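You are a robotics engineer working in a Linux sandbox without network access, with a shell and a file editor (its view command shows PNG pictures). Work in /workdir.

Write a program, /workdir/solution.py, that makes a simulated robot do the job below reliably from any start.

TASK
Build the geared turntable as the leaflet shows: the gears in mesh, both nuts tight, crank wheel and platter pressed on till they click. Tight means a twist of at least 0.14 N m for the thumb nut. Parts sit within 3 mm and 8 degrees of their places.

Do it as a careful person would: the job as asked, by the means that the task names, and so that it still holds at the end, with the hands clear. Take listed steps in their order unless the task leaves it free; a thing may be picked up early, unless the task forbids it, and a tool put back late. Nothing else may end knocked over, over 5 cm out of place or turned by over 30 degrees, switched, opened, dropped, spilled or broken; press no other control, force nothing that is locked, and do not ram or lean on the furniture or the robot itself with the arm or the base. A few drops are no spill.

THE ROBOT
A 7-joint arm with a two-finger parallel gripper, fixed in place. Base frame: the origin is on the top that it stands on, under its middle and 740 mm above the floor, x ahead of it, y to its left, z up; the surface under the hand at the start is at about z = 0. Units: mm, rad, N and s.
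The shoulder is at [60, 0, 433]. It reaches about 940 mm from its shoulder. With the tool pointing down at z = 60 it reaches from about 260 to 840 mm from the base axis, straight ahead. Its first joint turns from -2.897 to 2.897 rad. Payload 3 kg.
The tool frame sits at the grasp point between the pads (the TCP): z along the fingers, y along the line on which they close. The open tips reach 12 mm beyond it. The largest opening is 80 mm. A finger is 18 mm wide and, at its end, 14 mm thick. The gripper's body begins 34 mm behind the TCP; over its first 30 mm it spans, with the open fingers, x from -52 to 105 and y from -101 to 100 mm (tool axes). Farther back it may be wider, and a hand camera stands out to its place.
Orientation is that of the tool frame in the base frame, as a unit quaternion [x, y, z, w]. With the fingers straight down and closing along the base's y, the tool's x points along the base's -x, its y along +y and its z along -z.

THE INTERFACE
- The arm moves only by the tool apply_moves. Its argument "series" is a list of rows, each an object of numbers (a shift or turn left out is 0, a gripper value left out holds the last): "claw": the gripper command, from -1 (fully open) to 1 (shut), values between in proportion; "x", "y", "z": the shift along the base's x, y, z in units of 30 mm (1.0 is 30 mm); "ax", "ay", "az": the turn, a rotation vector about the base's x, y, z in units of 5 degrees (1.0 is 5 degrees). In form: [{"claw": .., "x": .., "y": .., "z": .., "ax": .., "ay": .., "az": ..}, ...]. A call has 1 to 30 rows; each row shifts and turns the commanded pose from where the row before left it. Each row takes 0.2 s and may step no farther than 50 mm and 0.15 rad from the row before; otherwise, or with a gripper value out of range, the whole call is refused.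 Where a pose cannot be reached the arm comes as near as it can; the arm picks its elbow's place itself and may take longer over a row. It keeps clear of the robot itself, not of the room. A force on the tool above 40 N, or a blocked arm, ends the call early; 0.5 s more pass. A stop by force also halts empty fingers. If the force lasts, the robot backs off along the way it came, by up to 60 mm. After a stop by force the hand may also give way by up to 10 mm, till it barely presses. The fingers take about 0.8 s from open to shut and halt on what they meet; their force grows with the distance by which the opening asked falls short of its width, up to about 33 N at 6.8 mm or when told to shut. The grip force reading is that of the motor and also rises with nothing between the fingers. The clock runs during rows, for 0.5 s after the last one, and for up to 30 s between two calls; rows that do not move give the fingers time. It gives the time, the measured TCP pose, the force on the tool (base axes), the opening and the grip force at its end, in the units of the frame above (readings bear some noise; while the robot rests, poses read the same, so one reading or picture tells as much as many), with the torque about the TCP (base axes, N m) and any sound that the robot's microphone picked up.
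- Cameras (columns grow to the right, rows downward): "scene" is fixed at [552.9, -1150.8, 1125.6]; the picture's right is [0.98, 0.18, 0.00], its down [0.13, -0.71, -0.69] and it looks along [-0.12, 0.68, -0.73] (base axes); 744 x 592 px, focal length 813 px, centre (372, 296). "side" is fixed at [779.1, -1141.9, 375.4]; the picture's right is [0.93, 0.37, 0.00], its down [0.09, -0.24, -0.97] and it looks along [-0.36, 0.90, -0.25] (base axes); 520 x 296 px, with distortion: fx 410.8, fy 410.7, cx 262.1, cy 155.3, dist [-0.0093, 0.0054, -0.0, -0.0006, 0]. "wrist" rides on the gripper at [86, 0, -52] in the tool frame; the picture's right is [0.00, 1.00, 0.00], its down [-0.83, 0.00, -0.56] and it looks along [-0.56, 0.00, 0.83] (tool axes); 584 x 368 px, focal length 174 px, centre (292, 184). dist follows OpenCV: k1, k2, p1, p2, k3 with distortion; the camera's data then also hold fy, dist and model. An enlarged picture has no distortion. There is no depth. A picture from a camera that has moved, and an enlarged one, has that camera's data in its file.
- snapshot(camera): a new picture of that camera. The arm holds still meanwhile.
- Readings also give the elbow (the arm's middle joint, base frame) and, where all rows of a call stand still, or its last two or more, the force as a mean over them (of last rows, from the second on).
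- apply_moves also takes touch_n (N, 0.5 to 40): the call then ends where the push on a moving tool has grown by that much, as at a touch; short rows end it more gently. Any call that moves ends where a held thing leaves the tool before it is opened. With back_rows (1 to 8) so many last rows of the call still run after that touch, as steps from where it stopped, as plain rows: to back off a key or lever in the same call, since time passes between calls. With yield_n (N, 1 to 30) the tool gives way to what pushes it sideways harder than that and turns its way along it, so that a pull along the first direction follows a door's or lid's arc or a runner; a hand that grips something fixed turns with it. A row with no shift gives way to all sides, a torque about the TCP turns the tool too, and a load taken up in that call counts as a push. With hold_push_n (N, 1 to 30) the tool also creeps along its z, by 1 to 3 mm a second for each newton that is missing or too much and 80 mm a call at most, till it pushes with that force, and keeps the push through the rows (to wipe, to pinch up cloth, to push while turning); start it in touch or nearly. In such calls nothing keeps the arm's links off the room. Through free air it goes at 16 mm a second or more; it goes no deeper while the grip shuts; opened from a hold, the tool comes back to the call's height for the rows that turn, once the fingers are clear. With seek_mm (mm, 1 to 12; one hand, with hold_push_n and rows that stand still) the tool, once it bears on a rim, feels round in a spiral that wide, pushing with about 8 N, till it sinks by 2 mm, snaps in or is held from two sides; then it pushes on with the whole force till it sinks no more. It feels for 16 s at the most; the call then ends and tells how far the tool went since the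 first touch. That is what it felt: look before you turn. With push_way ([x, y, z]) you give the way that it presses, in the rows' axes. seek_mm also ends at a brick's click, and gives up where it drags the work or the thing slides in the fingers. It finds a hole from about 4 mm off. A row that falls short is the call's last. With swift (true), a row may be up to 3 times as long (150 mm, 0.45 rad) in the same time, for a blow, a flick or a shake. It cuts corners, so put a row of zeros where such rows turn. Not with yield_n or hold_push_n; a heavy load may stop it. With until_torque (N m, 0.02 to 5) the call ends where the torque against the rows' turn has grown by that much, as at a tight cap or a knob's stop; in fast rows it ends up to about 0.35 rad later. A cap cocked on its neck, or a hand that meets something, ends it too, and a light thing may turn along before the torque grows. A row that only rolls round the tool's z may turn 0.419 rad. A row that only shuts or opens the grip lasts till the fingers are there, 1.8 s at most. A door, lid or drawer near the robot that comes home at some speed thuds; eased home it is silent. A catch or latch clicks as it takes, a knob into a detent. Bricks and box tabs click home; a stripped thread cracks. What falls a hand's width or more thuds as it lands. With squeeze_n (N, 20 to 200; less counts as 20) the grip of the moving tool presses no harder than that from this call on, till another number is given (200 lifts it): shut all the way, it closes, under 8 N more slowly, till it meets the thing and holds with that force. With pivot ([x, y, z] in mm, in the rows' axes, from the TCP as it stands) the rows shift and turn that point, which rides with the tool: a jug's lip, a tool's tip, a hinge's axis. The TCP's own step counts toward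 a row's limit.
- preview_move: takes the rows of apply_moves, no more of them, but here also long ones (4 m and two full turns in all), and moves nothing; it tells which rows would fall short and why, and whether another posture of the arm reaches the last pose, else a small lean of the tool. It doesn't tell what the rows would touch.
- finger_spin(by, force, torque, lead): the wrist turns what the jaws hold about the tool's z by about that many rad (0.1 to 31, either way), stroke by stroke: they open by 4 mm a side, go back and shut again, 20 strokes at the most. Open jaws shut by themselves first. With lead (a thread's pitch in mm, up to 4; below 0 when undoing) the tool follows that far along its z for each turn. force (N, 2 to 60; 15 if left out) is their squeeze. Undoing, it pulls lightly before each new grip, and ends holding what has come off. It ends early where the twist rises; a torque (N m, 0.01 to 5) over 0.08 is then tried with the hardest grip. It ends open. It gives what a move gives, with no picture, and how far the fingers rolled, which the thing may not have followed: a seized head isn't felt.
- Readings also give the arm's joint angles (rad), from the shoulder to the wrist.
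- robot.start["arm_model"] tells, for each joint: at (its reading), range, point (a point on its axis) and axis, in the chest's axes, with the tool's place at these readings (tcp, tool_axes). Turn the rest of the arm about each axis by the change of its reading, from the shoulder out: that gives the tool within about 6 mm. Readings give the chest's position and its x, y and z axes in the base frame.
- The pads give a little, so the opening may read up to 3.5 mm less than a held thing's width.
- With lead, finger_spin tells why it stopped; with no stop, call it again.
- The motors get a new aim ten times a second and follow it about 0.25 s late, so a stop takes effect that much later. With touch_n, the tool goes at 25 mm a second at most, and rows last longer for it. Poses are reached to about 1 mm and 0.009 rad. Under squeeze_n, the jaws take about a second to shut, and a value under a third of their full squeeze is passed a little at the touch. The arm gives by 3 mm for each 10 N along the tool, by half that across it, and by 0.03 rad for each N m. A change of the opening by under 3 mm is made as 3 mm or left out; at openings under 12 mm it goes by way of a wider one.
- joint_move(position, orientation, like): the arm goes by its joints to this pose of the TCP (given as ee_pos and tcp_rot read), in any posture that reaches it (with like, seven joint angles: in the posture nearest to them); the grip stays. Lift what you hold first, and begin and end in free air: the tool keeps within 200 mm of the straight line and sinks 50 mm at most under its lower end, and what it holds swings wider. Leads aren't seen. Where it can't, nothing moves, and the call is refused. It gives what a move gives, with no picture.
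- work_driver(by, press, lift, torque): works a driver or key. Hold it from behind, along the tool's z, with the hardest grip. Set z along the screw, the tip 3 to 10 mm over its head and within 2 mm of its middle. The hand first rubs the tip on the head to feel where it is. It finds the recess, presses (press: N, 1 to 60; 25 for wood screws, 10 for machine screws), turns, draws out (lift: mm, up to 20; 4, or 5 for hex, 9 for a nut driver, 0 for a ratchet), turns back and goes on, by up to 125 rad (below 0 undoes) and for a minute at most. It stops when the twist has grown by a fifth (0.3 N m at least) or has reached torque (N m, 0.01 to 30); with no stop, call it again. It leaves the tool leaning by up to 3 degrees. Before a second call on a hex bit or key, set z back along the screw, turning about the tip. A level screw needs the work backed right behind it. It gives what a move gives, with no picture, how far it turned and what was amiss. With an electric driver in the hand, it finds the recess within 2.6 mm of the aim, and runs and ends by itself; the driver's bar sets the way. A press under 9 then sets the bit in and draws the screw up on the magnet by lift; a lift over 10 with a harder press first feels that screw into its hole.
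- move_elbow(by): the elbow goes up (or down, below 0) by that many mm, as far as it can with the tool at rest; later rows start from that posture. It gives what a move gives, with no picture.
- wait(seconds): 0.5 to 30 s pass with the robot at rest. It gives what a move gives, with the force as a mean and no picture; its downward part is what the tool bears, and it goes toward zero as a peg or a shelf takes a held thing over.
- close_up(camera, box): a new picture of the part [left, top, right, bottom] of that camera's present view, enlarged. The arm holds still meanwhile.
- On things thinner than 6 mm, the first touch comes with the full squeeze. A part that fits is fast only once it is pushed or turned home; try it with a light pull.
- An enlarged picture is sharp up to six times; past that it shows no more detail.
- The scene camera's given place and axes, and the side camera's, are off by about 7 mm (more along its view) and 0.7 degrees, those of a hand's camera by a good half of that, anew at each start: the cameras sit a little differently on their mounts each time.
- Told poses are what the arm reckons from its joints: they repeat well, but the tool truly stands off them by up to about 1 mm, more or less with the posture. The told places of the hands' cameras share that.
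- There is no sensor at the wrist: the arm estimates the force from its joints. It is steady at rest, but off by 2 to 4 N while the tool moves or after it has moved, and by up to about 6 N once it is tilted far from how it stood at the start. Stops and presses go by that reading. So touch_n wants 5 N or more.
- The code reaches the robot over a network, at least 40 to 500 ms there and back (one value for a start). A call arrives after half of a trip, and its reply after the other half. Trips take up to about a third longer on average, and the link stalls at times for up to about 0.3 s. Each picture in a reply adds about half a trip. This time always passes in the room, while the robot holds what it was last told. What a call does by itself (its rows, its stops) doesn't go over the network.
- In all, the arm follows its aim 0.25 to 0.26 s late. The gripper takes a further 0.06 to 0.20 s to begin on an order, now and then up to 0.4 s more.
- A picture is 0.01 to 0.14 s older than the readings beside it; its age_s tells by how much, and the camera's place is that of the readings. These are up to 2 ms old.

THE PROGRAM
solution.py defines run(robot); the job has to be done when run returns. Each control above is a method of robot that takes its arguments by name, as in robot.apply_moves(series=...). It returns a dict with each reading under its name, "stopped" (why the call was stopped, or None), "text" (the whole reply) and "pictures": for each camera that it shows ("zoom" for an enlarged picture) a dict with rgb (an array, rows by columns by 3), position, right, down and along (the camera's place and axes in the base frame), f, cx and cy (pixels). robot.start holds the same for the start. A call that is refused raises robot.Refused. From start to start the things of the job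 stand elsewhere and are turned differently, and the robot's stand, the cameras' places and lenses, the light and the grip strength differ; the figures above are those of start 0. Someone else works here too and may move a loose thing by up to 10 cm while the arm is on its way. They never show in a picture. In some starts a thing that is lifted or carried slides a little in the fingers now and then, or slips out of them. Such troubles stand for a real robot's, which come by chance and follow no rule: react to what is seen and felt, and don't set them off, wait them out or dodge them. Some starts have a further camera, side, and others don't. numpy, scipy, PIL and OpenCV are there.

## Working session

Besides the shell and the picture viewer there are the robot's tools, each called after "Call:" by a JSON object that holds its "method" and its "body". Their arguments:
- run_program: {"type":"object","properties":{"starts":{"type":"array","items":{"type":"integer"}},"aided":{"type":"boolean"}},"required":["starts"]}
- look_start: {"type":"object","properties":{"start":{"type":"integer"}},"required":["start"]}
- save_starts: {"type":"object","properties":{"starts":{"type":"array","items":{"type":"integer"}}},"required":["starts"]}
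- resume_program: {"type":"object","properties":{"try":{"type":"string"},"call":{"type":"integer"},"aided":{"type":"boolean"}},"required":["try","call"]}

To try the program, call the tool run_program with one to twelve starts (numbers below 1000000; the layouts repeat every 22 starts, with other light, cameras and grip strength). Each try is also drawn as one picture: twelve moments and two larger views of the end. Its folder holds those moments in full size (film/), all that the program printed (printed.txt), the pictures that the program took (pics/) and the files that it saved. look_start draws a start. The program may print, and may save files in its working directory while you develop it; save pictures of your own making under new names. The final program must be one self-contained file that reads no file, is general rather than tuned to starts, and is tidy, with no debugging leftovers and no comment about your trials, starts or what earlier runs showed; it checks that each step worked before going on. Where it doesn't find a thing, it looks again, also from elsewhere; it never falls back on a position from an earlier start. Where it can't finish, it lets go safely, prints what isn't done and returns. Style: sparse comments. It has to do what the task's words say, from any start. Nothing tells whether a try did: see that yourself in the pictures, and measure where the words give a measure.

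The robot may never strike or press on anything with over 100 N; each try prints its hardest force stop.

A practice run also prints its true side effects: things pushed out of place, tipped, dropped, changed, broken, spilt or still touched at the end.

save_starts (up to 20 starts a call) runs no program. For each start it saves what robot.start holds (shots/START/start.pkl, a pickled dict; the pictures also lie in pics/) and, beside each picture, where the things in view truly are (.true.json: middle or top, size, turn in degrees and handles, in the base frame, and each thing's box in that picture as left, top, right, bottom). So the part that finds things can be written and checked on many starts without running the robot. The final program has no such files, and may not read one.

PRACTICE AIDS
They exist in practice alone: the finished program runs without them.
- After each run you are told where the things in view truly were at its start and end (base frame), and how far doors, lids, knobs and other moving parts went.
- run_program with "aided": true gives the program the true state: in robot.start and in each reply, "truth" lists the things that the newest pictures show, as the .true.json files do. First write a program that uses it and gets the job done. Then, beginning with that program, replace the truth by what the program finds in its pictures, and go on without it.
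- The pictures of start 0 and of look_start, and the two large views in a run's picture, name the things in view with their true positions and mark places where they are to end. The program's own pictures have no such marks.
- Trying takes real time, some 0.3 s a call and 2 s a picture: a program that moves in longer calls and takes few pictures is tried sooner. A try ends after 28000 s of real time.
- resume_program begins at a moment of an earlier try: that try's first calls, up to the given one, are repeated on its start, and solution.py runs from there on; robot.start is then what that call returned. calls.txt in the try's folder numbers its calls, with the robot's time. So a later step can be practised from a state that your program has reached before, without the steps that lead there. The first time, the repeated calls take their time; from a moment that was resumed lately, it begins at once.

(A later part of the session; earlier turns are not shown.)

Call:
{"method": "run_program", "body": {"starts": [22,24,27,30,34,38], "aided": true}}

```text
start 22: the program ran to its end; ended at 1517 s after 1235 calls; force stops 0; side effects: none; picture: runs/037_start22/film.png
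truly, at the start (base frame, mm): thrust bearing middle [555.0, -379.0, 4.0], turned -173.0 degrees; bridge pillar middle [696.0, -320.0, 18.0], turned -110.0 degrees; thrust bearing middle [480.0, -413.0, 4.0], turned -3.0 degrees; bridge pillar middle [604.0, -370.0, 18.0], turned 149.0 degrees; short spacer middle [364.0, -84.0, 8.0], turned 49.0 degrees; long spacer middle [657.0, -406.0, 13.0], turned 14.0 degrees; drive gear middle [325.0, 25.0, 24.0], turned -24.0 degrees; double gear middle [299.0, -121.0, 9.0], turned -78.0 degrees; double gear middle [311.0, -362.0, 9.0], turned -77.0 degrees; platter gear middle [229.0, -285.0, 15.0], turned 164.0 degrees; gear bridge middle [597.0, -166.0, 15.0], turned -35.0 degrees; thumb nut middle [630.0, -314.0, 6.0], turned -46.0 degrees; thumb nut middle [697.0, -252.0, 6.0], turned -27.0 degrees; crank wheel middle [409.0, -38.0, 20.0], turned -36.0 degrees; platter middle [790.0, -392.0, 10.0], turned 174.0 degrees; turntable base middle [481.0, -226.0, 32.0], turned -45.0 degrees
truly, at the end (base frame, mm): thrust bearing middle [468.0, -213.0, 14.0], turned -172.0 degrees; bridge pillar middle [415.0, -160.0, 27.0], turned -112.0 degrees; thrust bearing middle [442.0, -188.0, 13.0], turned 22.0 degrees; bridge pillar middle [534.0, -203.0, 6.0], turned -151.0 degrees; short spacer middle [494.0, -239.0, 18.0], turned -20.0 degrees; long spacer middle [520.0, -265.0, 22.0], turned 23.0 degrees; drive gear middle [442.0, -187.0, 40.0], turned -60.0 degrees; double gear middle [494.0, -239.0, 34.0], turned -86.0 degrees; double gear middle [468.0, -213.0, 26.0], turned -60.0 degrees; platter gear middle [520.0, -265.0, 49.0], turned -164.0 degrees; gear bridge middle [597.0, -166.0, 15.0], turned -35.0 degrees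; thumb nut middle [630.0, -314.0, 6.0], turned -46.0 degrees; thumb nut middle [697.0, -252.0, 6.0], turned -27.0 degrees; crank wheel middle [409.0, -38.0, 20.0], turned -36.0 degrees; platter middle [790.0, -392.0, 10.0], turned 174.0 degrees; turntable base middle [481.0, -226.0, 32.0], turned -45.0 degrees
FAILED pillar ch(fallen_grasps(room, thing), kind)
  File "solution.py", line 1996, in g
    r=f(self,*a,**k)
  File "solution.py", line 1504, in first_in_reach
    raise Trouble(f"the {kind.name} can't be reached")
<run_path>.Trouble: the pillar can't be reached

9 built; troubles 12 t 1517.0 shor:238 driv:81 doub:136 pill:107

start 24: the program ran to its end; ended at 1542 s after 1270 calls; force stops 0; side effects: none; picture: runs/037_start24/film.png
truly, at the start (base frame, mm): thrust bearing middle [313.0, -81.0, 4.0], turned -108.0 degrees; bridge pillar middle [344.0, 0.0, 18.0], turned 110.0 degrees; thrust bearing middle [285.0, 50.0, 4.0], turned -83.0 degrees; bridge pillar middle [286.0, 146.0, 18.0], turned -153.0 degrees; short spacer middle [497.0, 315.0, 8.0], turned -12.0 degrees; long spacer middle [486.0, -74.0, 13.0], turned -139.0 degrees; drive gear middle [470.0, 358.0, 24.0], turned -82.0 degrees; double gear middle [662.0, 469.0, 9.0], turned -55.0 degrees; double gear middle [422.0, 291.0, 9.0], turned -47.0 degrees; platter gear middle [764.0, 286.0, 15.0], turned -3.0 degrees; gear bridge middle [653.0, 154.0, 15.0], turned -127.0 degrees; thumb nut middle [392.0, 3.0, 6.0], turned -45.0 degrees; thumb nut middle [400.0, 191.0, 6.0], turned 145.0 degrees; crank wheel middle [570.0, 386.0, 20.0], turned -77.0 degrees; platter middle [431.0, 58.0, 10.0], turned 2.0 degrees
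truly, at the end (base frame, mm): thrust bearing middle [590.0, 265.0, 14.0], turned -68.0 degrees; bridge pillar middle [617.0, 292.0, 27.0], turned 141.0 degrees; thrust bearing middle [565.0, 239.0, 13.0], turned -68.0 degrees; bridge pillar middle [485.0, 160.0, 27.0], turned -155.0 degrees; short spacer middle [538.0, 213.0, 18.0], turned -62.0 degrees; long spacer middle [512.0, 187.0, 22.0], turned -110.0 degrees; drive gear middle [590.0, 265.0, 41.0], turned 65.0 degrees; double gear middle [538.0, 213.0, 34.0], turned -77.0 degrees; double gear middle [564.0, 239.0, 25.0], turned -47.0 degrees; platter gear middle [512.0, 187.0, 49.0], turned -2.0 degrees; gear bridge middle [620.0, 184.0, 3.0], turned -125.0 degrees; thumb nut middle [392.0, 3.0, 6.0], turned -45.0 degrees; thumb nut middle [400.0, 191.0, 6.0], turned 145.0 degrees; crank wheel middle [570.0, 386.0, 20.0], turned -77.0 degrees; platter middle [431.0, 58.0, 10.0], turned 2.0 degrees; turntable base middle [551.0, 226.0, 32.0], turned -135.0 degrees
FAILED bridge ps(room, thing, self.arm.aim), kind)
  File "solution.py", line 1996, in g
    r=f(self,*a,**k)
  File "solution.py", line 1504, in first_in_reach
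    raise Trouble(f"the {kind.name} can't be reached")
<run_path>.Trouble: the bridge can't be reached

10 built; troubles 11 t 1540.9 shor:88 driv:229 doub:144 pill:256

start 27: the program ran to its end; ended at 3204 s after 1845 calls; force stops 0; side effects: none; picture: runs/037_start27/film.png
truly, at the start (base frame, mm): thrust bearing middle [478.0, 57.0, 4.0], turned -6.0 degrees; bridge pillar middle [688.0, 122.0, 18.0], turned -10.0 degrees; thrust bearing middle [557.0, -31.0, 4.0], turned 87.0 degrees; bridge pillar middle [501.0, 4.0, 18.0], turned 9.0 degrees; short spacer middle [407.0, 7.0, 8.0], turned 89.0 degrees; long spacer middle [558.0, 33.0, 13.0], turned 63.0 degrees; drive gear middle [363.0, 279.0, 24.0], turned 65.0 degrees; double gear middle [277.0, 216.0, 9.0], turned -178.0 degrees; double gear middle [164.0, 270.0, 9.0], turned -142.0 degrees; platter gear middle [365.0, -71.0, 15.0], turned -37.0 degrees; gear bridge middle [523.0, 245.0, 15.0], turned 12.0 degrees; thumb nut middle [677.0, 66.0, 6.0], turned 52.0 degrees; thumb nut middle [828.0, 312.0, 6.0], turned -57.0 degrees; crank wheel middle [298.0, 68.0, 20.0], turned 70.0 degrees; platter middle [702.0, 265.0, 10.0], turned 5.0 degrees; leaflet middle [544.0, 432.0, 133.0], turned -2.0 degrees
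truly, at the end (base frame, mm): thrust bearing middle [481.0, 131.0, 14.0], turned 23.0 degrees; bridge pillar middle [406.0, 131.0, 27.0], turned 34.0 degrees; thrust bearing middle [445.0, 131.0, 13.0], turned 112.0 degrees; bridge pillar middle [592.0, 130.0, 27.0], turned 6.0 degrees; short spacer middle [518.0, 130.0, 18.0], turned 105.0 degrees; long spacer middle [554.0, 130.0, 22.0], turned 65.0 degrees; drive gear middle [444.0, 131.0, 40.0], turned 24.0 degrees; double gear middle [481.0, 131.0, 26.0], turned 145.0 degrees; double gear middle [517.0, 130.0, 34.0], turned -152.0 degrees; platter gear middle [554.0, 130.0, 49.0], turned -3.0 degrees; gear bridge middle [499.0, 130.0, 48.0], turned 0.0 degrees; thumb nut middle [406.0, 131.0, 62.0], turned 71.0 degrees; thumb nut middle [592.0, 130.0, 62.0], turned -139.0 degrees; crank wheel middle [444.0, 131.0, 74.0], turned 26.0 degrees; platter middle [649.0, -9.0, 10.0], turned -36.0 degrees; turntable base middle [499.0, 130.0, 32.0], turned 0.0 degrees
FAILED platter f.read(getattr(self.robot, name)(**options))
              ~~~~~~~~~~~~~~~~~~~~~~~~~^^^^^^^^^^^
  File "solution.py", line 2062, in apply_moves
    if b.arm.reply['time']>CAP: raise Done()
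                                ^^^^^^^^^^^^
<run_path>.Done

14 built; troubles 3 t 3203.3 thru:253 plat:99 pill:202 brid:100 cran:115

start 30: the program ran to its end; ended at 48 s after 41 calls; force stops 0; side effects: none; picture: runs/037_start30/film.png
truly, at the start (base frame, mm): thrust bearing middle [364.0, -41.0, 4.0], turned 14.0 degrees; bridge pillar middle [404.0, 140.0, 18.0], turned -57.0 degrees; thrust bearing middle [325.0, 75.0, 4.0], turned -53.0 degrees; bridge pillar middle [389.0, 319.0, 18.0], turned 27.0 degrees; short spacer middle [574.0, 110.0, 8.0], turned 98.0 degrees; long spacer middle [587.0, 163.0, 13.0], turned -108.0 degrees; drive gear middle [662.0, 567.0, 24.0], turned -130.0 degrees; double gear middle [495.0, 483.0, 9.0], turned -59.0 degrees; double gear middle [703.0, 407.0, 9.0], turned 37.0 degrees; platter gear middle [358.0, 417.0, 15.0], turned -17.0 degrees; gear bridge middle [538.0, 227.0, 15.0], turned -137.0 degrees; thumb nut middle [301.0, 116.0, 6.0], turned -7.0 degrees; thumb nut middle [317.0, 231.0, 6.0], turned -89.0 degrees; crank wheel middle [837.0, 340.0, 20.0], turned -148.0 degrees; platter middle [447.0, 66.0, 10.0], turned 96.0 degrees; turntable base middle [481.0, 297.0, 32.0], turned -135.0 degrees
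truly, at the end (base frame, mm): thrust bearing middle [364.0, -41.0, 4.0], turned 14.0 degrees; bridge pillar middle [404.0, 140.0, 18.0], turned -57.0 degrees; thrust bearing middle [325.0, 75.0, 4.0], turned -53.0 degrees; bridge pillar middle [389.0, 319.0, 18.0], turned 27.0 degrees; short spacer middle [574.0, 110.0, 8.0], turned 98.0 degrees; long spacer middle [587.0, 163.0, 13.0], turned -108.0 degrees; drive gear middle [662.0, 567.0, 24.0], turned -130.0 degrees; double gear middle [495.0, 483.0, 9.0], turned -59.0 degrees; double gear middle [703.0, 407.0, 9.0], turned 37.0 degrees; platter gear middle [358.0, 417.0, 15.0], turned -17.0 degrees; gear bridge middle [538.0, 227.0, 15.0], turned -137.0 degrees; thumb nut middle [301.0, 116.0, 6.0], turned -7.0 degrees; thumb nut middle [317.0, 231.0, 6.0], turned -89.0 degrees; crank wheel middle [837.0, 340.0, 20.0], turned -148.0 degrees; platter middle [447.0, 66.0, 10.0], turned 96.0 degrees; leaflet middle [703.0, -1.0, 133.0], turned -136.0 degrees
FAILED None e = calibrate(views, base)
                            ~~~~~~~~~^^^^^^^^^^^^^
  File "solution.py", line 760, in calibrate
    raise Trouble("the hand camera's calibration does not fit")
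<run_path>.Trouble: the hand camera's calibration does not fit

0 built; troubles 1 t 46.9

start 34: the program ran to its end; ended at 1340 s after 1100 calls; force stops 0; side effects: none; picture: runs/037_start34/film.png
truly, at the start (base frame, mm): thrust bearing middle [254.0, 765.0, 4.0], turned 83.0 degrees; bridge pillar middle [51.0, 792.0, 18.0], turned -92.0 degrees; thrust bearing middle [271.0, 538.0, 4.0], turned 79.0 degrees; bridge pillar middle [81.0, 760.0, 18.0], turned -59.0 degrees; short spacer middle [105.0, 654.0, 8.0], turned -166.0 degrees; long spacer middle [204.0, 588.0, 13.0], turned -42.0 degrees; drive gear middle [289.0, 155.0, 24.0], turned -28.0 degrees; double gear middle [53.0, 267.0, 9.0], turned 155.0 degrees; double gear middle [408.0, 294.0, 9.0], turned 163.0 degrees; platter gear middle [289.0, 245.0, 15.0], turned -155.0 degrees; gear bridge middle [52.0, 501.0, 15.0], turned 86.0 degrees; thumb nut middle [116.0, 610.0, 6.0], turned 139.0 degrees; thumb nut middle [364.0, 456.0, 6.0], turned -154.0 degrees; crank wheel middle [271.0, 405.0, 20.0], turned 137.0 degrees; platter middle [35.0, 651.0, 10.0], turned 93.0 degrees; turntable base middle [170.0, 450.0, 32.0], turned 90.0 degrees
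truly, at the end (base frame, mm): thrust bearing middle [169.0, 431.0, 13.0], turned 87.0 degrees; bridge pillar middle [169.0, 542.0, 27.0], turned -111.0 degrees; thrust bearing middle [169.0, 394.0, 13.0], turned 109.0 degrees; bridge pillar middle [168.0, 356.0, 27.0], turned -68.0 degrees; short spacer middle [169.0, 467.0, 18.0], turned -173.0 degrees; long spacer middle [169.0, 504.0, 22.0], turned -42.0 degrees; drive gear middle [168.0, 394.0, 40.0], turned 10.0 degrees; double gear middle [169.0, 467.0, 34.0], turned -13.0 degrees; double gear middle [168.0, 431.0, 25.0], turned -163.0 degrees; platter gear middle [169.0, 503.0, 49.0], turned -119.0 degrees; gear bridge middle [169.0, 449.0, 48.0], turned -90.0 degrees; thumb nut middle [169.0, 542.0, 62.0], turned 133.0 degrees; thumb nut middle [168.0, 356.0, 62.0], turned -137.0 degrees; crank wheel middle [168.0, 394.0, 74.0], turned 70.0 degrees; platter middle [169.0, 503.0, 63.0], turned 58.0 degrees; turntable base middle [169.0, 449.0, 32.0], turned 90.0 degrees
15 built; troubles 3 t 1340.4 thru:155 pill:93 brid:166 thum:85 thum:86 plat:176

start 38: the program ran to its end; ended at 1814 s after 1349 calls; force stops 1, the hardest at 40 N; side effects: none; picture: runs/037_start38/film.png
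truly, at the start (base frame, mm): thrust bearing middle [194.0, 675.0, 4.0], turned -79.0 degrees; bridge pillar middle [296.0, 513.0, 18.0], turned -148.0 degrees; thrust bearing middle [368.0, 402.0, 4.0], turned -91.0 degrees; bridge pillar middle [460.0, 735.0, 18.0], turned 83.0 degrees; short spacer middle [466.0, 466.0, 8.0], turned 78.0 degrees; long spacer middle [307.0, 555.0, 13.0], turned 67.0 degrees; drive gear middle [142.0, 297.0, 24.0], turned 124.0 degrees; double gear middle [-27.0, 254.0, 9.0], turned -158.0 degrees; double gear middle [-47.0, 456.0, 9.0], turned -51.0 degrees; platter gear middle [17.0, 344.0, 15.0], turned -94.0 degrees; gear bridge middle [58.0, 568.0, 15.0], turned 33.0 degrees; thumb nut middle [309.0, 363.0, 6.0], turned -166.0 degrees; thumb nut middle [294.0, 665.0, 6.0], turned 76.0 degrees; crank wheel middle [220.0, 401.0, 20.0], turned -42.0 degrees; platter middle [285.0, 763.0, 10.0], turned 146.0 degrees; turntable base middle [156.0, 481.0, 32.0], turned 45.0 degrees
truly, at the end (base frame, mm): thrust bearing middle [143.0, 468.0, 14.0], turned -69.0 degrees; bridge pillar middle [221.0, 547.0, 27.0], turned 60.0 degrees; thrust bearing middle [117.0, 442.0, 13.0], turned -68.0 degrees; bridge pillar middle [90.0, 414.0, 27.0], turned 68.0 degrees; short spacer middle [168.0, 494.0, 18.0], turned 111.0 degrees; long spacer middle [194.0, 519.0, 22.0], turned 71.0 degrees; drive gear middle [117.0, 442.0, 40.0], turned 121.0 degrees; double gear middle [168.0, 493.0, 34.0], turned -169.0 degrees; double gear middle [142.0, 468.0, 26.0], turned -76.0 degrees; platter gear middle [194.0, 519.0, 49.0], turned -122.0 degrees; gear bridge middle [104.0, 534.0, 3.0], turned 38.0 degrees; thumb nut middle [309.0, 363.0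, 6.0], turned -166.0 degrees; thumb nut middle [294.0, 665.0, 6.0], turned 76.0 degrees; crank wheel middle [220.0, 401.0, 20.0], turned -42.0 degrees; platter middle [285.0, 763.0, 10.0], turned 146.0 degrees; turntable base middle [155.0, 480.0, 32.0], turned 45.0 degrees
FAILED bridge ps(room, thing, self.arm.aim), kind)
  File "solution.py", line 1996, in g
    r=f(self,*a,**k)
  File "solution.py", line 1504, in first_in_reach
    raise Trouble(f"the {kind.name} can't be reached")
<run_path>.Trouble: the bridge can't be reached

10 built; troubles 20 t 1812.7 thru:159 thru:128 driv:127 doub:517 plat:94
```

```bash
cd /workdir; ls; ls src dev; wc -l src/*.py
```

```text
dev
pics
runs
shots
solution.py
src
start0
dev:
build.py
cases.pkl
cases.py
collect.py
cs.py
data.py
e1.py
e2.py
e3.py
e4.py
e5.py
e6.py
ed.py
exp1.py
exp2.py
exp3.py
exp4.py
exp5.py
exp6.py
exp7.py
exp8.py
exp9.py
fix0.npy
fix1.npy
keep.py
leaf.py
lg.py
lib.py
m1.py
m2.py
m3.py
main1.py
main2.py
main3.py
main4.py
main5.py
rests.pkl
rests2.pkl
s1.py
sheet.py
st.py
state.py
t1.py
t10.py
t11.py
t12.py
t13.py
t14.py
t15.py
t16.py
t17.py
t18.py
t19.py
t2.py
t20.py
t21.py
t22.py
t23.py
t24.py
t25.py
t26.py
t27.py
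t28.py
t29.py
t3.py
t30.py
t31.py
t32.py
t33.py
t34.py
t35.py
t36.py
t4.py
t5.py
t6.py
t7.py
t8.py
t9.py
trace.py
vis0.py

src:
a_core.py
b_view.py
c_parts.py
d_site.py
e_plan.py
ef_fallen.py
f_bench.py
g_build.py
h_run.py
  254 src/a_core.py
  196 src/b_view.py
  212 src/c_parts.py
  199 src/d_site.py
  150 src/e_plan.py
  265 src/ef_fallen.py
  366 src/f_bench.py
  324 src/g_build.py
   14 src/h_run.py
 1980 total
```

```bash
cd /workdir; cat src/a_core.py src/b_view.py
```

```text
"""Builds the geared turntable in the order of the leaflet. Units: mm, rad, N."""
import contextlib
import itertools
from dataclasses import dataclass

import cv2
import numpy as np
from scipy.optimize import least_squares
from scipy.spatial.transform import Rotation

PI = np.pi
DEG = PI / 180
UP = np.array([0.0, 0.0, 1.0])
FLIP = np.diag([1.0, -1.0, -1.0])
SHOULDER = np.array([60.0, 0.0, 433.0])
TIP = 12.0
LEAST_STRETCH, MOST_STRETCH = 216.0, 716.0


class Trouble(Exception):
    """A step did not work."""


class Missing(Trouble):
    """A thing was looked for in vain."""


def norm(v, axis=None):
    return np.linalg.norm(v, axis=axis)


def unit(v):
    return np.asarray(v, float) / norm(v)


def wrap(angle, period=2 * PI):
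    return (angle + period / 2) % period - period / 2


def turn(vector):
    return Rotation.from_rotvec(vector).as_matrix()


def turn_of(matrix):
    return Rotation.from_matrix(matrix).as_rotvec()


def about_z(angle):
    c, s = np.cos(angle), np.sin(angle)
    return np.array([[c, -s, 0], [s, c, 0], [0, 0, 1.0]])


def level(angle):
    return np.array([np.cos(angle), np.sin(angle), 0.0])


def bearing_of(v):
    return np.arctan2(v[1], v[0])


def at_height(p, z):
    return np.array([p[0], p[1], z], float)


def swing(a, b):
    """The shortest turn from direction a to direction b."""
    axis = np.cross(a, b)
    s = norm(axis)
    if s < 1e-9:
        return np.zeros(3) if np.dot(a, b) > 0 else PI * unit(np.cross(a, [0.6, 0.8, 0.1]))
    return axis / s * np.arctan2(s, np.dot(a, b))


def azimuth(p):
    return bearing_of(p - SHOULDER)


def tool_axes(heading, lean=0.0):
    """Fingers down, camera side towards heading; a positive lean raises the camera side."""
    return about_z(heading) @ FLIP @ turn([0, lean, 0])


def split(R):
    tilt = swing(-UP, R[:, 2])
    return bearing_of(turn(-tilt) @ R[:, 0]), tilt


def wrist_roll(p, heading):
    """How far the wrist is rolled from where the camera faces the robot."""
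    return wrap(heading - azimuth(p) - 225 * DEG) + 45 * DEG


@dataclass
class Pose:
    p: np.ndarray
    R: np.ndarray

    def __call__(self, points):
        return np.asarray(points, float) @ self.R.T + self.p

    def local(self, points):
        return (np.asarray(points, float) - self.p) @ self.R

    def __matmul__(self, other):
        return Pose(self(other.p), self.R @ other.R)

    def inverse(self):
        return Pose(-self.p @ self.R, self.R.T)

    def shifted(self, by):
        return Pose(self.p + by, self.R)

    def raised_to(self, z):
        return Pose(at_height(self.p, z), self.R)

    @property
    def yaw(self):
        return bearing_of(self.R[:, 0])

    @property
    def tilt(self):
        return np.arccos(np.clip(self.R[2, 2], -1, 1))


def flat_pose(x, y, z, yaw):
    return Pose(np.array([x, y, z], float), about_z(yaw))


def outward(p):
    return level(azimuth(p))


def wrist_centre(pose):
    z = pose.R[:, 2]
    return pose.p - 210 * z - 88 * unit(outward(pose.p) - z * (z @ outward(pose.p)))


def stretch(pose):
    """The distance from the shoulder to the wrist, which the elbow's range bounds."""
    return norm(wrist_centre(pose) - SHOULDER)


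def within_reach(pose):
    """The pose, pushed away from the robot as far as the folded elbow needs."""
    while stretch(pose) < LEAST_STRETCH:
        pose = pose.shifted(outward(pose.p) * 0.5)
    return pose


def between(a, b, shares):
    """Tool poses on the way from a to b: round the robot, and rolled the way that the wrist allows."""
    (h0, t0), (h1, t1) = split(a.R), split(b.R)
    sweep = wrap(azimuth(b.p) - azimuth(a.p))
    roll = wrap(h1 - h0)
    if abs(roll) > 25 * DEG or abs(sweep) > 10 * DEG:
        roll = sweep + wrist_roll(b.p, h1) - wrist_roll(a.p, h0)
    end, t1 = SHOULDER + about_z(-sweep) @ (b.p - SHOULDER), about_z(-sweep) @ t1
    return [within_reach(Pose(SHOULDER + about_z(s * sweep) @ (a.p + s * (end - a.p) - SHOULDER),
                              turn(about_z(s * sweep) @ (t0 + s * (t1 - t0))) @ tool_axes(h0 + s * roll)))
            for s in shares]


class Arm:
    """Keeps track of the commanded and the measured pose."""

    def __init__(self, robot):
        self.robot = robot
        self.heard = ""
        self.read(robot.start)
        self.aim = self.pose

    def read(self, reply):
        self.reply = reply
        self.pose = Pose(np.array(reply["ee_pos"], float), Rotation.from_quat(reply["tcp_rot"]).as_matrix())
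        self.force = np.array(reply.get("mean force", reply["wrist_force"]), float)
        self.width = reply["gripper_width"]
        self.stopped = reply["stopped"]
        self.heard += str(reply.get("heard", ""))

    def call(self, name, **options):
        try:
            self.read(getattr(self.robot, name)(**options))
        except self.robot.Refused as refusal:
            raise Trouble(f"{name} was refused ({refusal})") from refusal
        return self.reply

    def rows(self, poses):
        """The rows through these poses, rounded as the controller rounds them, and where they end."""
        rows, at = [], self.aim
        for pose in poses:
            shift, twist = (pose.p - at.p).round(1), turn_of(pose.R @ at.R.T).round(3)
            rows.append(dict(zip(("x", "y", "z", "ax", "ay", "az"), np.r_[shift / 30, twist / (5 * DEG)].tolist())))
            at = Pose(at.p + shift, turn(twist) @ at.R)
        return rows, at

    def follow(self, poses, rest=0, **options):
        """Runs through the poses, one a row. Returns False where the arm was stopped on the way."""
        poses = list(poses) + [poses[-1]] * rest
        for k in range(0, len(poses), 30):
            start, chunk = self.aim, poses[k:k + 30]
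            rows, end = self.rows(chunk)
            self.call("apply_moves", series=rows, **options)
            self.aim = end
            if self.stopped or "hold_push_n" in options or "yield_n" in options:
                self.aim = self.pose
            if self.stopped and "on the row's line" in self.stopped and norm(chunk[-1].p - start.p) > 1e-6:
                way = unit(chunk[-1].p - start.p)
                self.aim = Pose(start.p + way * ((self.pose.p - start.p) @ way), start.R)
            if self.stopped:
                return False
        return True

    def line(self, goal, speed=170.0, rest=0, **options):
        way = between(self.aim, goal, np.linspace(0, 1, 13))
        need = max(max(norm(b.p - a.p) / (0.2 * speed), norm(turn_of(b.R @ a.R.T)) / 0.135) for a, b in zip(way, way[1:]))
        count = max(1, int(np.ceil(12 * need)))
        paces = np.r_[0.4, np.ones(count - 1), 0.6, 0.2] if count > 1 and speed > 30 else np.ones(count)
        return self.follow(between(self.aim, goal, np.cumsum(paces) / paces.sum()), rest, **options)

    def settle(self, goal, within=0.35, tries=4):
        """Closes the loop on the measured pose."""
        for _ in range(tries):
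            shift, twist = goal.p - self.pose.p, turn_of(goal.R @ self.pose.R.T)
            if norm(shift[:2]) < within and abs(shift[2]) < 2 * within and norm(twist) < 0.006:
                break
            if norm(shift) > 12 or norm(twist) > 0.12:
                raise Trouble("the arm does not get to its aim")
            gain = 1.0 if norm(shift) > 1.5 else 0.6
            self.follow([Pose(self.aim.p + gain * shift, turn(twist * 0.7) @ self.aim.R)], rest=2)
        self.aim = goal

    def roll(self, by, rate=0.4):
        count = int(np.ceil(abs(by) / rate))
        return not count or self.follow([Pose(self.aim.p, self.aim.R @ about_z(by * k / count)) for k in range(1, count + 1)])

    def unwind(self):
        """Rolls the wrist away from the ends of its range."""
        roll, (low, high) = self.reply["joint angles"][6], self.robot.start["arm_model"]["range"][6]
        self.roll(np.clip(roll, low + 0.7, high - 0.7) - roll, 0.14)

    def open_to(self, width, squeeze=200):
        """A stop by force halts the fingers, so they are told again."""
        for _ in range(2):
            self.call("apply_moves", series=[{"claw": float(np.clip(1 - width / 40, -1, 1))}], squeeze_n=squeeze)
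            if not self.stopped:
                return
            self.aim = self.pose

    def reaches(self, goals):
        poses = [pose for a, b in zip([self.aim] + goals, goals) for pose in between(a, b, np.arange(1, 6) / 5)]
        try:
            return "every row is in reach" in self.robot.preview_move(series=self.rows(poses)[0])["text"]
        except self.robot.Refused:
            return False


# ---------------------------------------------------------------- pictures

WRIST_MOUNT = Pose(np.array([86.3, 0.0, -52.0]),
                   np.array([[0, -0.8271, -0.5621], [1, 0, 0], [0, -0.5621, 0.8271]]))


class View:
    """A picture with the pose of its camera (axes: right, down, along)."""

    def __init__(self, picture, camera, tool=None, width=80.0):
        self.rgb = picture["rgb"]
        self.f = picture["f"]
        self.centre = np.array([picture["cx"], picture["cy"]]) - 0.5
        self.size = np.array(self.rgb.shape[1::-1])
        self.camera, self.tool, self.width = camera, tool, width
        self.smooth = cv2.GaussianBlur(self.rgb.astype(np.float32), (0, 0), 0.8)
        self.tone = 20 * np.sqrt(self.smooth + 6)

    def project(self, points):
        d = self.camera.local(points)
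        return d[..., :2] / np.maximum(d[..., 2:], 1.0) * self.f + self.centre

    def on_plane(self, pixels, z):
        uv = (np.asarray(pixels, float) - self.centre) / self.f
        ray = np.concatenate([uv, np.ones(uv.shape[:-1] + (1,))], -1) @ self.camera.R.T
        return self.camera.p + ray * ((z - self.camera.p[2]) / np.minimum(ray[..., 2:], -0.02))

    def shows(self, points, margin=0):
        uv = self.project(points)
        return np.all((uv >= margin) & (uv <= self.size - 1 - margin), axis=-1)

    def scale(self, point):
        """Pixels per mm at that point."""
        return self.f / max(self.camera.local(point)[2], 1.0)

    def shrunk(self, factor):
        cx, cy = factor * (self.centre + 0.5)
        rgb = cv2.resize(self.rgb, None, fx=factor, fy=factor, interpolation=cv2.INTER_AREA)
        return View(dict(rgb=rgb, f=factor * self.f, cx=cx, cy=cy), self.camera, self.tool, self.width)


def sample(image, pixels):
    """Values of an image at any array of pixel places; zero outside."""
    flat = pixels.reshape(-1, 2).astype(np.float32)
    grid = np.pad(flat, ((0, -len(flat) % 1024), (0, 0))).reshape(-1, 1024, 2)
    values = cv2.remap(image, grid[..., 0], grid[..., 1], cv2.INTER_LINEAR)
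    return values.reshape((-1,) + image.shape[2:])[:len(flat)].reshape(pixels.shape[:-1] + image.shape[2:])


def fixed_view(picture):
    u, _, vt = np.linalg.svd(np.array([picture[k] for k in ("right", "down", "along")]).T)
    return View(picture, Pose(np.array(picture["position"], float), u @ vt))


def tints(view):
    """Per pixel: red over green, blue over green and brightness, all as logarithms."""
    r, g, b = np.log(view.smooth + 10).transpose(2, 0, 1)
    return np.dstack([r - g, b - g, (r + g + b) / 3])


def wood_tint(tint):
    """The tint of the table top: the commonest of the wooden ones."""
    t = tint[::3, ::3].reshape(-1, 3)
    wooden = t[(t[:, 0] - t[:, 1] > 0.24) & (t[:, 0] - t[:, 1] < 0.85) & (t[:, 0] > 0) & (t[:, 0] < 0.4) & (t[:, 2] > 3.9)]
    if len(wooden) < 50:
        return np.array([0.15, -0.27, 5.1])
    middle = np.median(wooden, axis=0)
    for _ in range(3):
        near = wooden[norm((wooden - middle) * [1, 1, 0.2], axis=1) < 0.1]
        middle = np.median(near, axis=0) if len(near) else middle
    return middle


def ramp(x, low, high):
    return np.clip((x - low) / (high - low), 0, 1).astype(np.float32)


def colours(view):
    """Soft masks of the kit's colours, judged against the table top in the same picture."""
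    if not hasattr(view, "masks"):
        tint = tints(view)
        u, v, light = (tint - wood_tint(tint)).transpose(2, 0, 1)
        red = ramp(u, 0.14, 0.3) * ramp(u + v, 0.08, 0.28)
        green = ramp(u, -0.3, -0.5) * ramp(v, 0.3, 0.15)
        blue = ramp(v, 0.42, 0.62)
        gold = ramp(v, -0.16, -0.32) * (1 - red) * (1 - green)
        plain = (1 - red) * (1 - green) * (1 - blue) * (1 - gold)
        neutral = plain * np.maximum(ramp(light, -0.6, -0.95), ramp(v - u, 0.17, 0.3))
        view.masks = dict(red=red, green=green, blue=blue, gold=gold, neutral=neutral, wood=plain - neutral)
    return view.masks


class Eyes:
    """Takes pictures; the hand camera's mount is corrected once it has been calibrated."""

    def __init__(self, robot, arm):
        self.robot, self.arm = robot, arm
        self.mount = WRIST_MOUNT
        self.wrist = View(robot.start["pictures"]["wrist"], None)
        self.fixed = {name: fixed_view(p) for name, p in robot.start["pictures"].items() if name != "wrist"}

    def look(self, points=None):
        """A picture from the hand, enlarged so that it just holds these points."""
        whole = self.wrist
        whole.camera, low, high = self.arm.pose @ self.mount, np.zeros(2), whole.size
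        if points is not None:
            uv = whole.project(points) + 0.5
            low, high = np.clip(uv.min(0), 0, whole.size), np.clip(uv.max(0), 0, whole.size)
            half = np.maximum(high - low, whole.size / 6) / 2
            middle = np.clip((low + high) / 2, half, whole.size - half)
            low, high = middle - half, middle + half
        reply = self.robot.close_up(camera="wrist", box=[int(round(v)) for v in (*low, *high)])
        return View(reply["pictures"]["zoom"], whole.camera, self.arm.pose, self.arm.width)


def box_around(p, radius, low, high):
    return np.array([(p[0] + radius * np.cos(a), p[1] + radius * np.sin(a), z)
                     for a in np.arange(8) * PI / 4 for z in (low, high)])


# ---------------------------------------------------------------- edges

def circle(radius, z, x=0.0, count=None):
    """Edge samples: each row holds a point and the edge's direction there."""
    a = np.linspace(0, 2 * PI, count or int(np.clip(5 * radius, 16, 72)), endpoint=False)
    c, s, o = np.cos(a), np.sin(a), np.zeros_like(a)
    return np.stack([x + radius * c, radius * s, z + o, -s, c, o], 1)


def polygon(corners, step, corner=1.5):
    rows = []
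    for a, b in zip(corners, np.roll(corners, -1, 0)):
        length = norm(b - a)
        inset = min(0.25, corner / length)
        count = int(max(1, round(length / step)))
        rows += [np.r_[a + s * (b - a), unit(b - a)] for s in (np.linspace(inset, 1 - inset, count) if count > 1 else [0.5])]
    return np.array(rows)


def rectangle(middle, a, b, step, corner=1.5):
    return polygon(middle + np.array([(-a, -b, 0), (a, -b, 0), (a, b, 0), (-a, b, 0)]), step, corner)


def moved(edges, pose):
    return np.hstack([pose(edges[:, :3]), edges[:, 3:] @ pose.R.T])


def image_edges(view, edges):
    """Pixel places and unit normals of edge samples."""
    uv = view.project(edges[..., :3])
    t = view.project(edges[..., :3] + 0.05 * edges[..., 3:]) - uv
    t /= np.maximum(norm(t, axis=-1)[..., None], 1e-9)
    return uv, np.stack([t[..., 1], -t[..., 0]], -1)


def grain(view):
    if not hasattr(view, "noise"):
        view.noise = float(np.median(norm(np.diff(view.tone[::2], axis=1), axis=2))) + 0.15
    return view.noise


def nearest_edges(view, edges, reach):
    """Searches across each edge sample; gives the places found, the normals and which ones are sound."""
    uv, n = image_edges(view, edges)
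    offsets = np.arange(-reach - 1, reach + 1.01, 0.5)
    line = uv[:, None] + n[:, None] * offsets[None, :, None]
    profile = sum(sample(view.tone, line + k * n[:, None, ::-1] * (1, -1)) for k in (-1.5, 0, 1.5)) / 3
    slope, offsets = norm(profile[:, 2:] - profile[:, :-2], axis=2), offsets[1:-1]
    peak = (slope[:, 1:-1] >= slope[:, :-2]) & (slope[:, 1:-1] > slope[:, 2:])
    merit = np.sqrt(slope[:, 1:-1]) * peak * np.exp(-0.5 * (offsets[1:-1] / reach) ** 2)
    i, k = np.arange(len(uv)), np.argmax(merit, 1) + 1
    a, b, c = slope[i, k - 1], slope[i, k], slope[i, k + 1]
    offset = offsets[k] + 0.25 * np.clip((a - c) / np.minimum(a - 2 * b + c, -1e-6), -1, 1)
    sound = peak[i, k - 1] & (b > 2 * grain(view)) & view.shows(edges[:, :3], reach + 3)
    return uv + n * offset[:, None], n, sound


def ridges(view, blur):
    """Thin edges as a field of doubled angles, about 1 long on an edge and spread by blur pixels."""
    if not hasattr(view, "thin"):
        gx, gy = (cv2.Sobel(view.tone, cv2.CV_32F, *d, scale=0.125) for d in ((1, 0), (0, 1)))
        a, b = (cv2.GaussianBlur(v.sum(2), (0, 0), 0.7) for v in (gx * gx - gy * gy, 2 * gx * gy))
        power, angle = np.hypot(a, b), np.arctan2(b, a) / 2
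        grid, step = np.dstack(np.meshgrid(*map(np.arange, view.size))), np.dstack([np.cos(angle), np.sin(angle)])
        crest = (power >= sample(power, grid + step)) & (power > sample(power, grid - step))
        view.thin = np.dstack([a, b]) * (crest / (power + (2 * grain(view)) ** 2))[..., None]
    return cv2.GaussianBlur(view.thin.astype(np.float32), (0, 0), blur) * 2.5 * blur


def agreement(view, field, edges, shifts=np.zeros((1, 3))):
    """For each shift, how well the edge samples lie on edges of the picture (0 to about 1)."""
    nx, ny = image_edges(view, edges)[1].T
    found = sample(field, view.project(edges[None, :, :3] + shifts[:, None]))
    return np.clip(found[..., 0] * (nx * nx - ny * ny) + found[..., 1] * 2 * nx * ny, -0.3, 1).mean(1)
```

```bash
cd /workdir; cat src/d_site.py
```

```text
# ---------------------------------------------------------------- base and leaflet

PLATE_TOP, REST_TOP = 10.0, 12.0
MARKS = {"red": np.array([-54.75, -34.5, PLATE_TOP]), "blue": np.array([54.75, -34.5, PLATE_TOP])}


def patch(x0, x1, y0, y1, z, step):
    x, y = np.meshgrid(np.arange(x0 + step / 2, x1, step), np.arange(y0 + step / 2, y1, step))
    return np.stack([x.ravel(), y.ravel(), np.full(x.size, z)], 1)


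def frame_around(a, b, z, step):
    """Points on the outline of a rectangle with half sides a and b."""
    x, y = np.arange(-a, a, step), np.arange(-b, b, step)
    return np.array([(u, s * b, z) for u in x for s in (-1, 1)] + [(s * a, u, z) for u in y for s in (-1, 1)], float)


def blobs(mask, least=4):
    """Pixel lists of the connected patches of a soft mask."""
    count, labels, stats, _ = cv2.connectedComponentsWithStats((mask > 0.5).astype(np.uint8))
    found = []
    for k in range(1, count):
        x, y, w, h, area = stats[k]
        if area >= least:
            found.append(np.argwhere(labels[y:y + h, x:x + w] == k)[:, ::-1] + (x, y))
    return found


def mark_places(view, colour):
    """Middles of the patches that have the size and shape of a mark on the plate."""
    places = []
    for pixels in blobs(colours(view)[colour]):
        points = view.on_plane(pixels, PLATE_TOP)
        (x, y), sides, _ = cv2.minAreaRect(points[:, :2].astype(np.float32))
        if 18 < max(sides) < 40 and min(sides) < 13:
            places.append(np.array([x, y, PLATE_TOP]))
    return places


def find_base(view):
    """The base's pose, from its two marks on a dark plate that has table all round it."""
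    masks = colours(view)
    plate, around = patch(-104, 104, -28, 34, PLATE_TOP, 8), frame_around(124, 54, 0, 8)
    best, best_score = None, 1.0
    for red, blue in itertools.product(mark_places(view, "red"), mark_places(view, "blue")):
        if abs(norm(blue - red) - 109.5) < 12:
            R = about_z(bearing_of(blue - red))
            pose = Pose(at_height((red + blue) / 2 + R @ [0, 34.5, 0], 0), R)
            score = sample(masks["neutral"], view.project(pose(plate))).mean() + sample(masks["wood"], view.project(pose(around))).mean()
            if score > best_score:
                best, best_score = pose, score
    return best


POSTS = [(-92.75, 63.8), (-54.75, 43.0), (-18.25, 55.0), (18.25, 55.0), (54.75, 43.0), (92.75, 63.8)]
MARK_EDGES = np.vstack([rectangle(middle, 15, 2.5, 2.0) for middle in MARKS.values()])
TIP_EDGES = np.vstack([circle(2.0 if abs(x) > 90 else 2.5, z, x, 12) for x, z in POSTS])
PLATE_EDGES = rectangle(8.7 * UP, 111.5, 39.6, 5, corner=6)
BASE = Kind("base", "neutral",
            [(x, 3 if abs(x) > 90 else 4, PLATE_TOP, z) for x, z in POSTS] + [(x, 42, 0, 8.5) for x in steps(75, 25)],
            np.vstack([MARK_EDGES, TIP_EDGES, PLATE_EDGES]), [], 2 * PI, [])


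def calibrate(views, base):
    """Solves for the hand camera's mount and the base's pose from several views of the base."""
    def unpack(x):
        mount = WRIST_MOUNT @ Pose(x[:3], turn(x[3:6]))
        for view in views:
            view.camera = view.tool @ mount
        return mount, flat_pose(*x[6:])

    def solve(misses, x):
        def residuals(y):
            return np.r_[misses(unpack(y)[1]), y[:3] / 8, y[3:6] / 0.015, y[8] / 3]
        return least_squares(residuals, x, loss="cauchy", f_scale=0.8, x_scale="jac").x

    x = np.r_[np.zeros(6), base.p, base.yaw]
    unpack(x)
    seen = [(view, MARKS[colour], view.project(place)) for view in views for colour in MARKS
            for place in mark_places(view, colour)
            if norm(place - base(MARKS[colour])) < 22 and view.shows(box_around(place, 17, 10, 10)[[0, 4, 8, 12]]).all()]
    if len(seen) < 5:
        raise Trouble("the base's marks are not seen")
    x = solve(lambda pose: np.concatenate([(v.project(pose(p)) - uv) / 4 for v, p, uv in seen]), x)
    both = np.vstack([MARK_EDGES, TIP_EDGES])
    for model, reach in ((MARK_EDGES, 5), (MARK_EDGES, 3), (both, 4), (both, 2.5), (both, 2)):
        pose = unpack(x)[1]
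        found = [nearest_edges(view, moved(model, pose), reach) for view in views]

        def misses(pose):
            points = pose(model[:, :3])
            return np.concatenate([((v.project(points) - q) * n).sum(1)[ok] for v, (q, n, ok) in zip(views, found)])
        x = solve(misses, x)
    mount, base = unpack(x)
    if np.median(abs(misses(base))) > 0.8 or norm(x[:3]) > 15:
        raise Trouble("the hand camera's calibration does not fit")
    return mount, base


BOARD_HALF, BOARD_RISE = 210.0, np.array([0.0, 0.454, 0.891])


def clear_of_hand(view, points):
    """Which points are in the picture and not behind the open fingers."""
    if view.tool is None:
        return view.shows(points)
    x, y, z = np.moveaxis(view.tool.local(points) - WRIST_MOUNT.p, -1, 0)
    return view.shows(points) & (z > 0) & ((x > -1.05 * z) | ((abs(y) < 0.5 * z) & (x > -2.5 * z)))


def find_leaflet(views, base):
    """The middle of the board's lower edge: a pale border with table beside and in front of it."""
    def border(inset):
        foot = [(x, 0, 0) + inset * (BOARD_RISE if inset > 0 else np.array([0, 1, 0])) for x in np.arange(-200, 201, 20)]
        return np.array(foot + [(s * (BOARD_HALF - inset), 0, 0) + h * BOARD_RISE for s in (-1, 1) for h in range(10, 100, 12)])

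    def merits(trials):
        c, s = np.cos(trials[:, 2:]), np.sin(trials[:, 2:])
        inner, outer = (base(np.dstack([trials[:, :1] + c * x - s * y, trials[:, 1:2] + s * x + c * y, z + 0 * c]))
                        for x, y, z in (border(5).T, border(-6).T))
        total, count = 0, 20
        for view in views:
            seen, wood = clear_of_hand(view, inner) & clear_of_hand(view, outer), colours(view)["wood"]
            step = sample(wood, view.project(outer)) - sample(wood, view.project(inner))
            total, count = total + (step * seen).sum(1), count + seen.sum(1)
        return total / count

    best = np.array([0, 230, 0])
    for trials in (grid_of(steps(260, 10), steps(90, 6), steps(24 * DEG, 2 * DEG)),
                   grid_of(steps(16, 2), steps(8, 1), steps(2 * DEG, 0.4 * DEG))):
        scores = merits(best + trials)
        best = best + trials[scores > scores.max() - 0.01].mean(0)
    return base @ flat_pose(best[0], best[1], 0, best[2]) if scores.max() > 0.35 else None


def extent(points, way):
    along = points @ np.array([way, np.cross(UP, way)]).T
    return (along.max(0) + along.min(0)) / 2, along.max(0) - along.min(0)


def colour_fits(kind, share):
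    if kind is PLATTER:
        return share["blue"] > 0.08 and share["neutral"] > 0.25
    return share[kind.colour] > 0.35


def sight(view, kind, pixels, floor):
    """The pose in which the part's silhouette covers these pixels, and by how many mm it misses them."""
    plane = floor + kind.height / 2
    points = view.on_plane(pixels, plane)
    place, yaw = at_height(points.mean(0), floor), 0.0
    way = unit(at_height(place - view.camera.p + 0.01, 0))
    hull = kind.hull[:64] if kind is CRANK else kind.hull
    if kind is BRIDGE:
        way = np.linalg.svd(points - points.mean(0), full_matrices=False)[2][0]
        yaw = bearing_of(way)
    middle, size = extent(points, way)
    for _ in range(2):
        model_middle, model_size = extent(view.on_plane(view.project(flat_pose(*place, yaw)(hull)), plane), way)
        place = place + (middle - model_middle) @ np.array([way, np.cross(UP, way)])
    return flat_pose(*place, yaw), abs(size - model_size) * (0.6, 1)


def shade(view):
    """How much paler each pixel is than its surroundings."""
    light = np.clip(tints(view)[..., 2] * 70 - 150, 0, 255).astype(np.uint8)
    return (light - cv2.medianBlur(light, 2 * int(view.f / 14) + 1).astype(float)) / 70


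def spots(view):
    return ramp(abs(shade(view)), 0.08, 0.22)


def sightings(view):
    """Patches on the table that have the colour and the size of a part; the small grey ones may show by shade alone."""
    masks, found = colours(view), []
    layers = [masks[k] for k in ("red", "green", "blue", "gold", "neutral")] + [1 - masks["wood"], spots(view)]
    for layer, pixels in ((layer, pixels) for layer in layers for pixels in blobs(layer, 8)):
        place = view.on_plane(pixels.mean(0), 10)
        scale, span = view.scale(place), np.ptp(view.on_plane(pixels, 10), axis=0).max()
        if not 9 < span < 230 or place[2] > 11 or pixels.min() < 1 or (pixels.max(0) > view.size - 2).any():
            continue
        rim = cv2.convexHull(pixels.astype(np.int32))[:, 0]
        inside = np.zeros(view.size[::-1], np.uint8)
        cv2.fillConvexPoly(inside, rim, 1)
        gap = cv2.distanceTransform(1 - inside, cv2.DIST_L2, 3)
        around = masks["wood"][(gap > 1 + 1.5 * scale) & (gap < 3 + 5 * scale)].mean()
        share = {k: mask[inside > 0].mean() for k, mask in masks.items()}
        for kind, floor in [(kind, 0.0) for kind in SMALL_KINDS] + [(BRIDGE, REST_TOP), (BRIDGE, 0.0)]:
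            faint = kind in (BEARING, SHORT_SPACER) and layer is layers[-1] and share["neutral"] + share["wood"] > 0.8
            if around > 0.5 and (faint or colour_fits(kind, share)):
                pose, miss = sight(view, kind, pixels, floor)
                slack = 3.0 + 1.5 / scale + 0.12 * kind.radius + 6 * (kind is BRIDGE)
                merit = around * np.exp(-0.5 * (norm(miss) / slack) ** 2) * (0.6 if faint else 1)
                if merit > 0.07 and clear_of_hand(view, pose.p):
                    found.append(Thing(kind, pose, merit))
    return sorted(found, key=lambda thing: -thing.merit)
```

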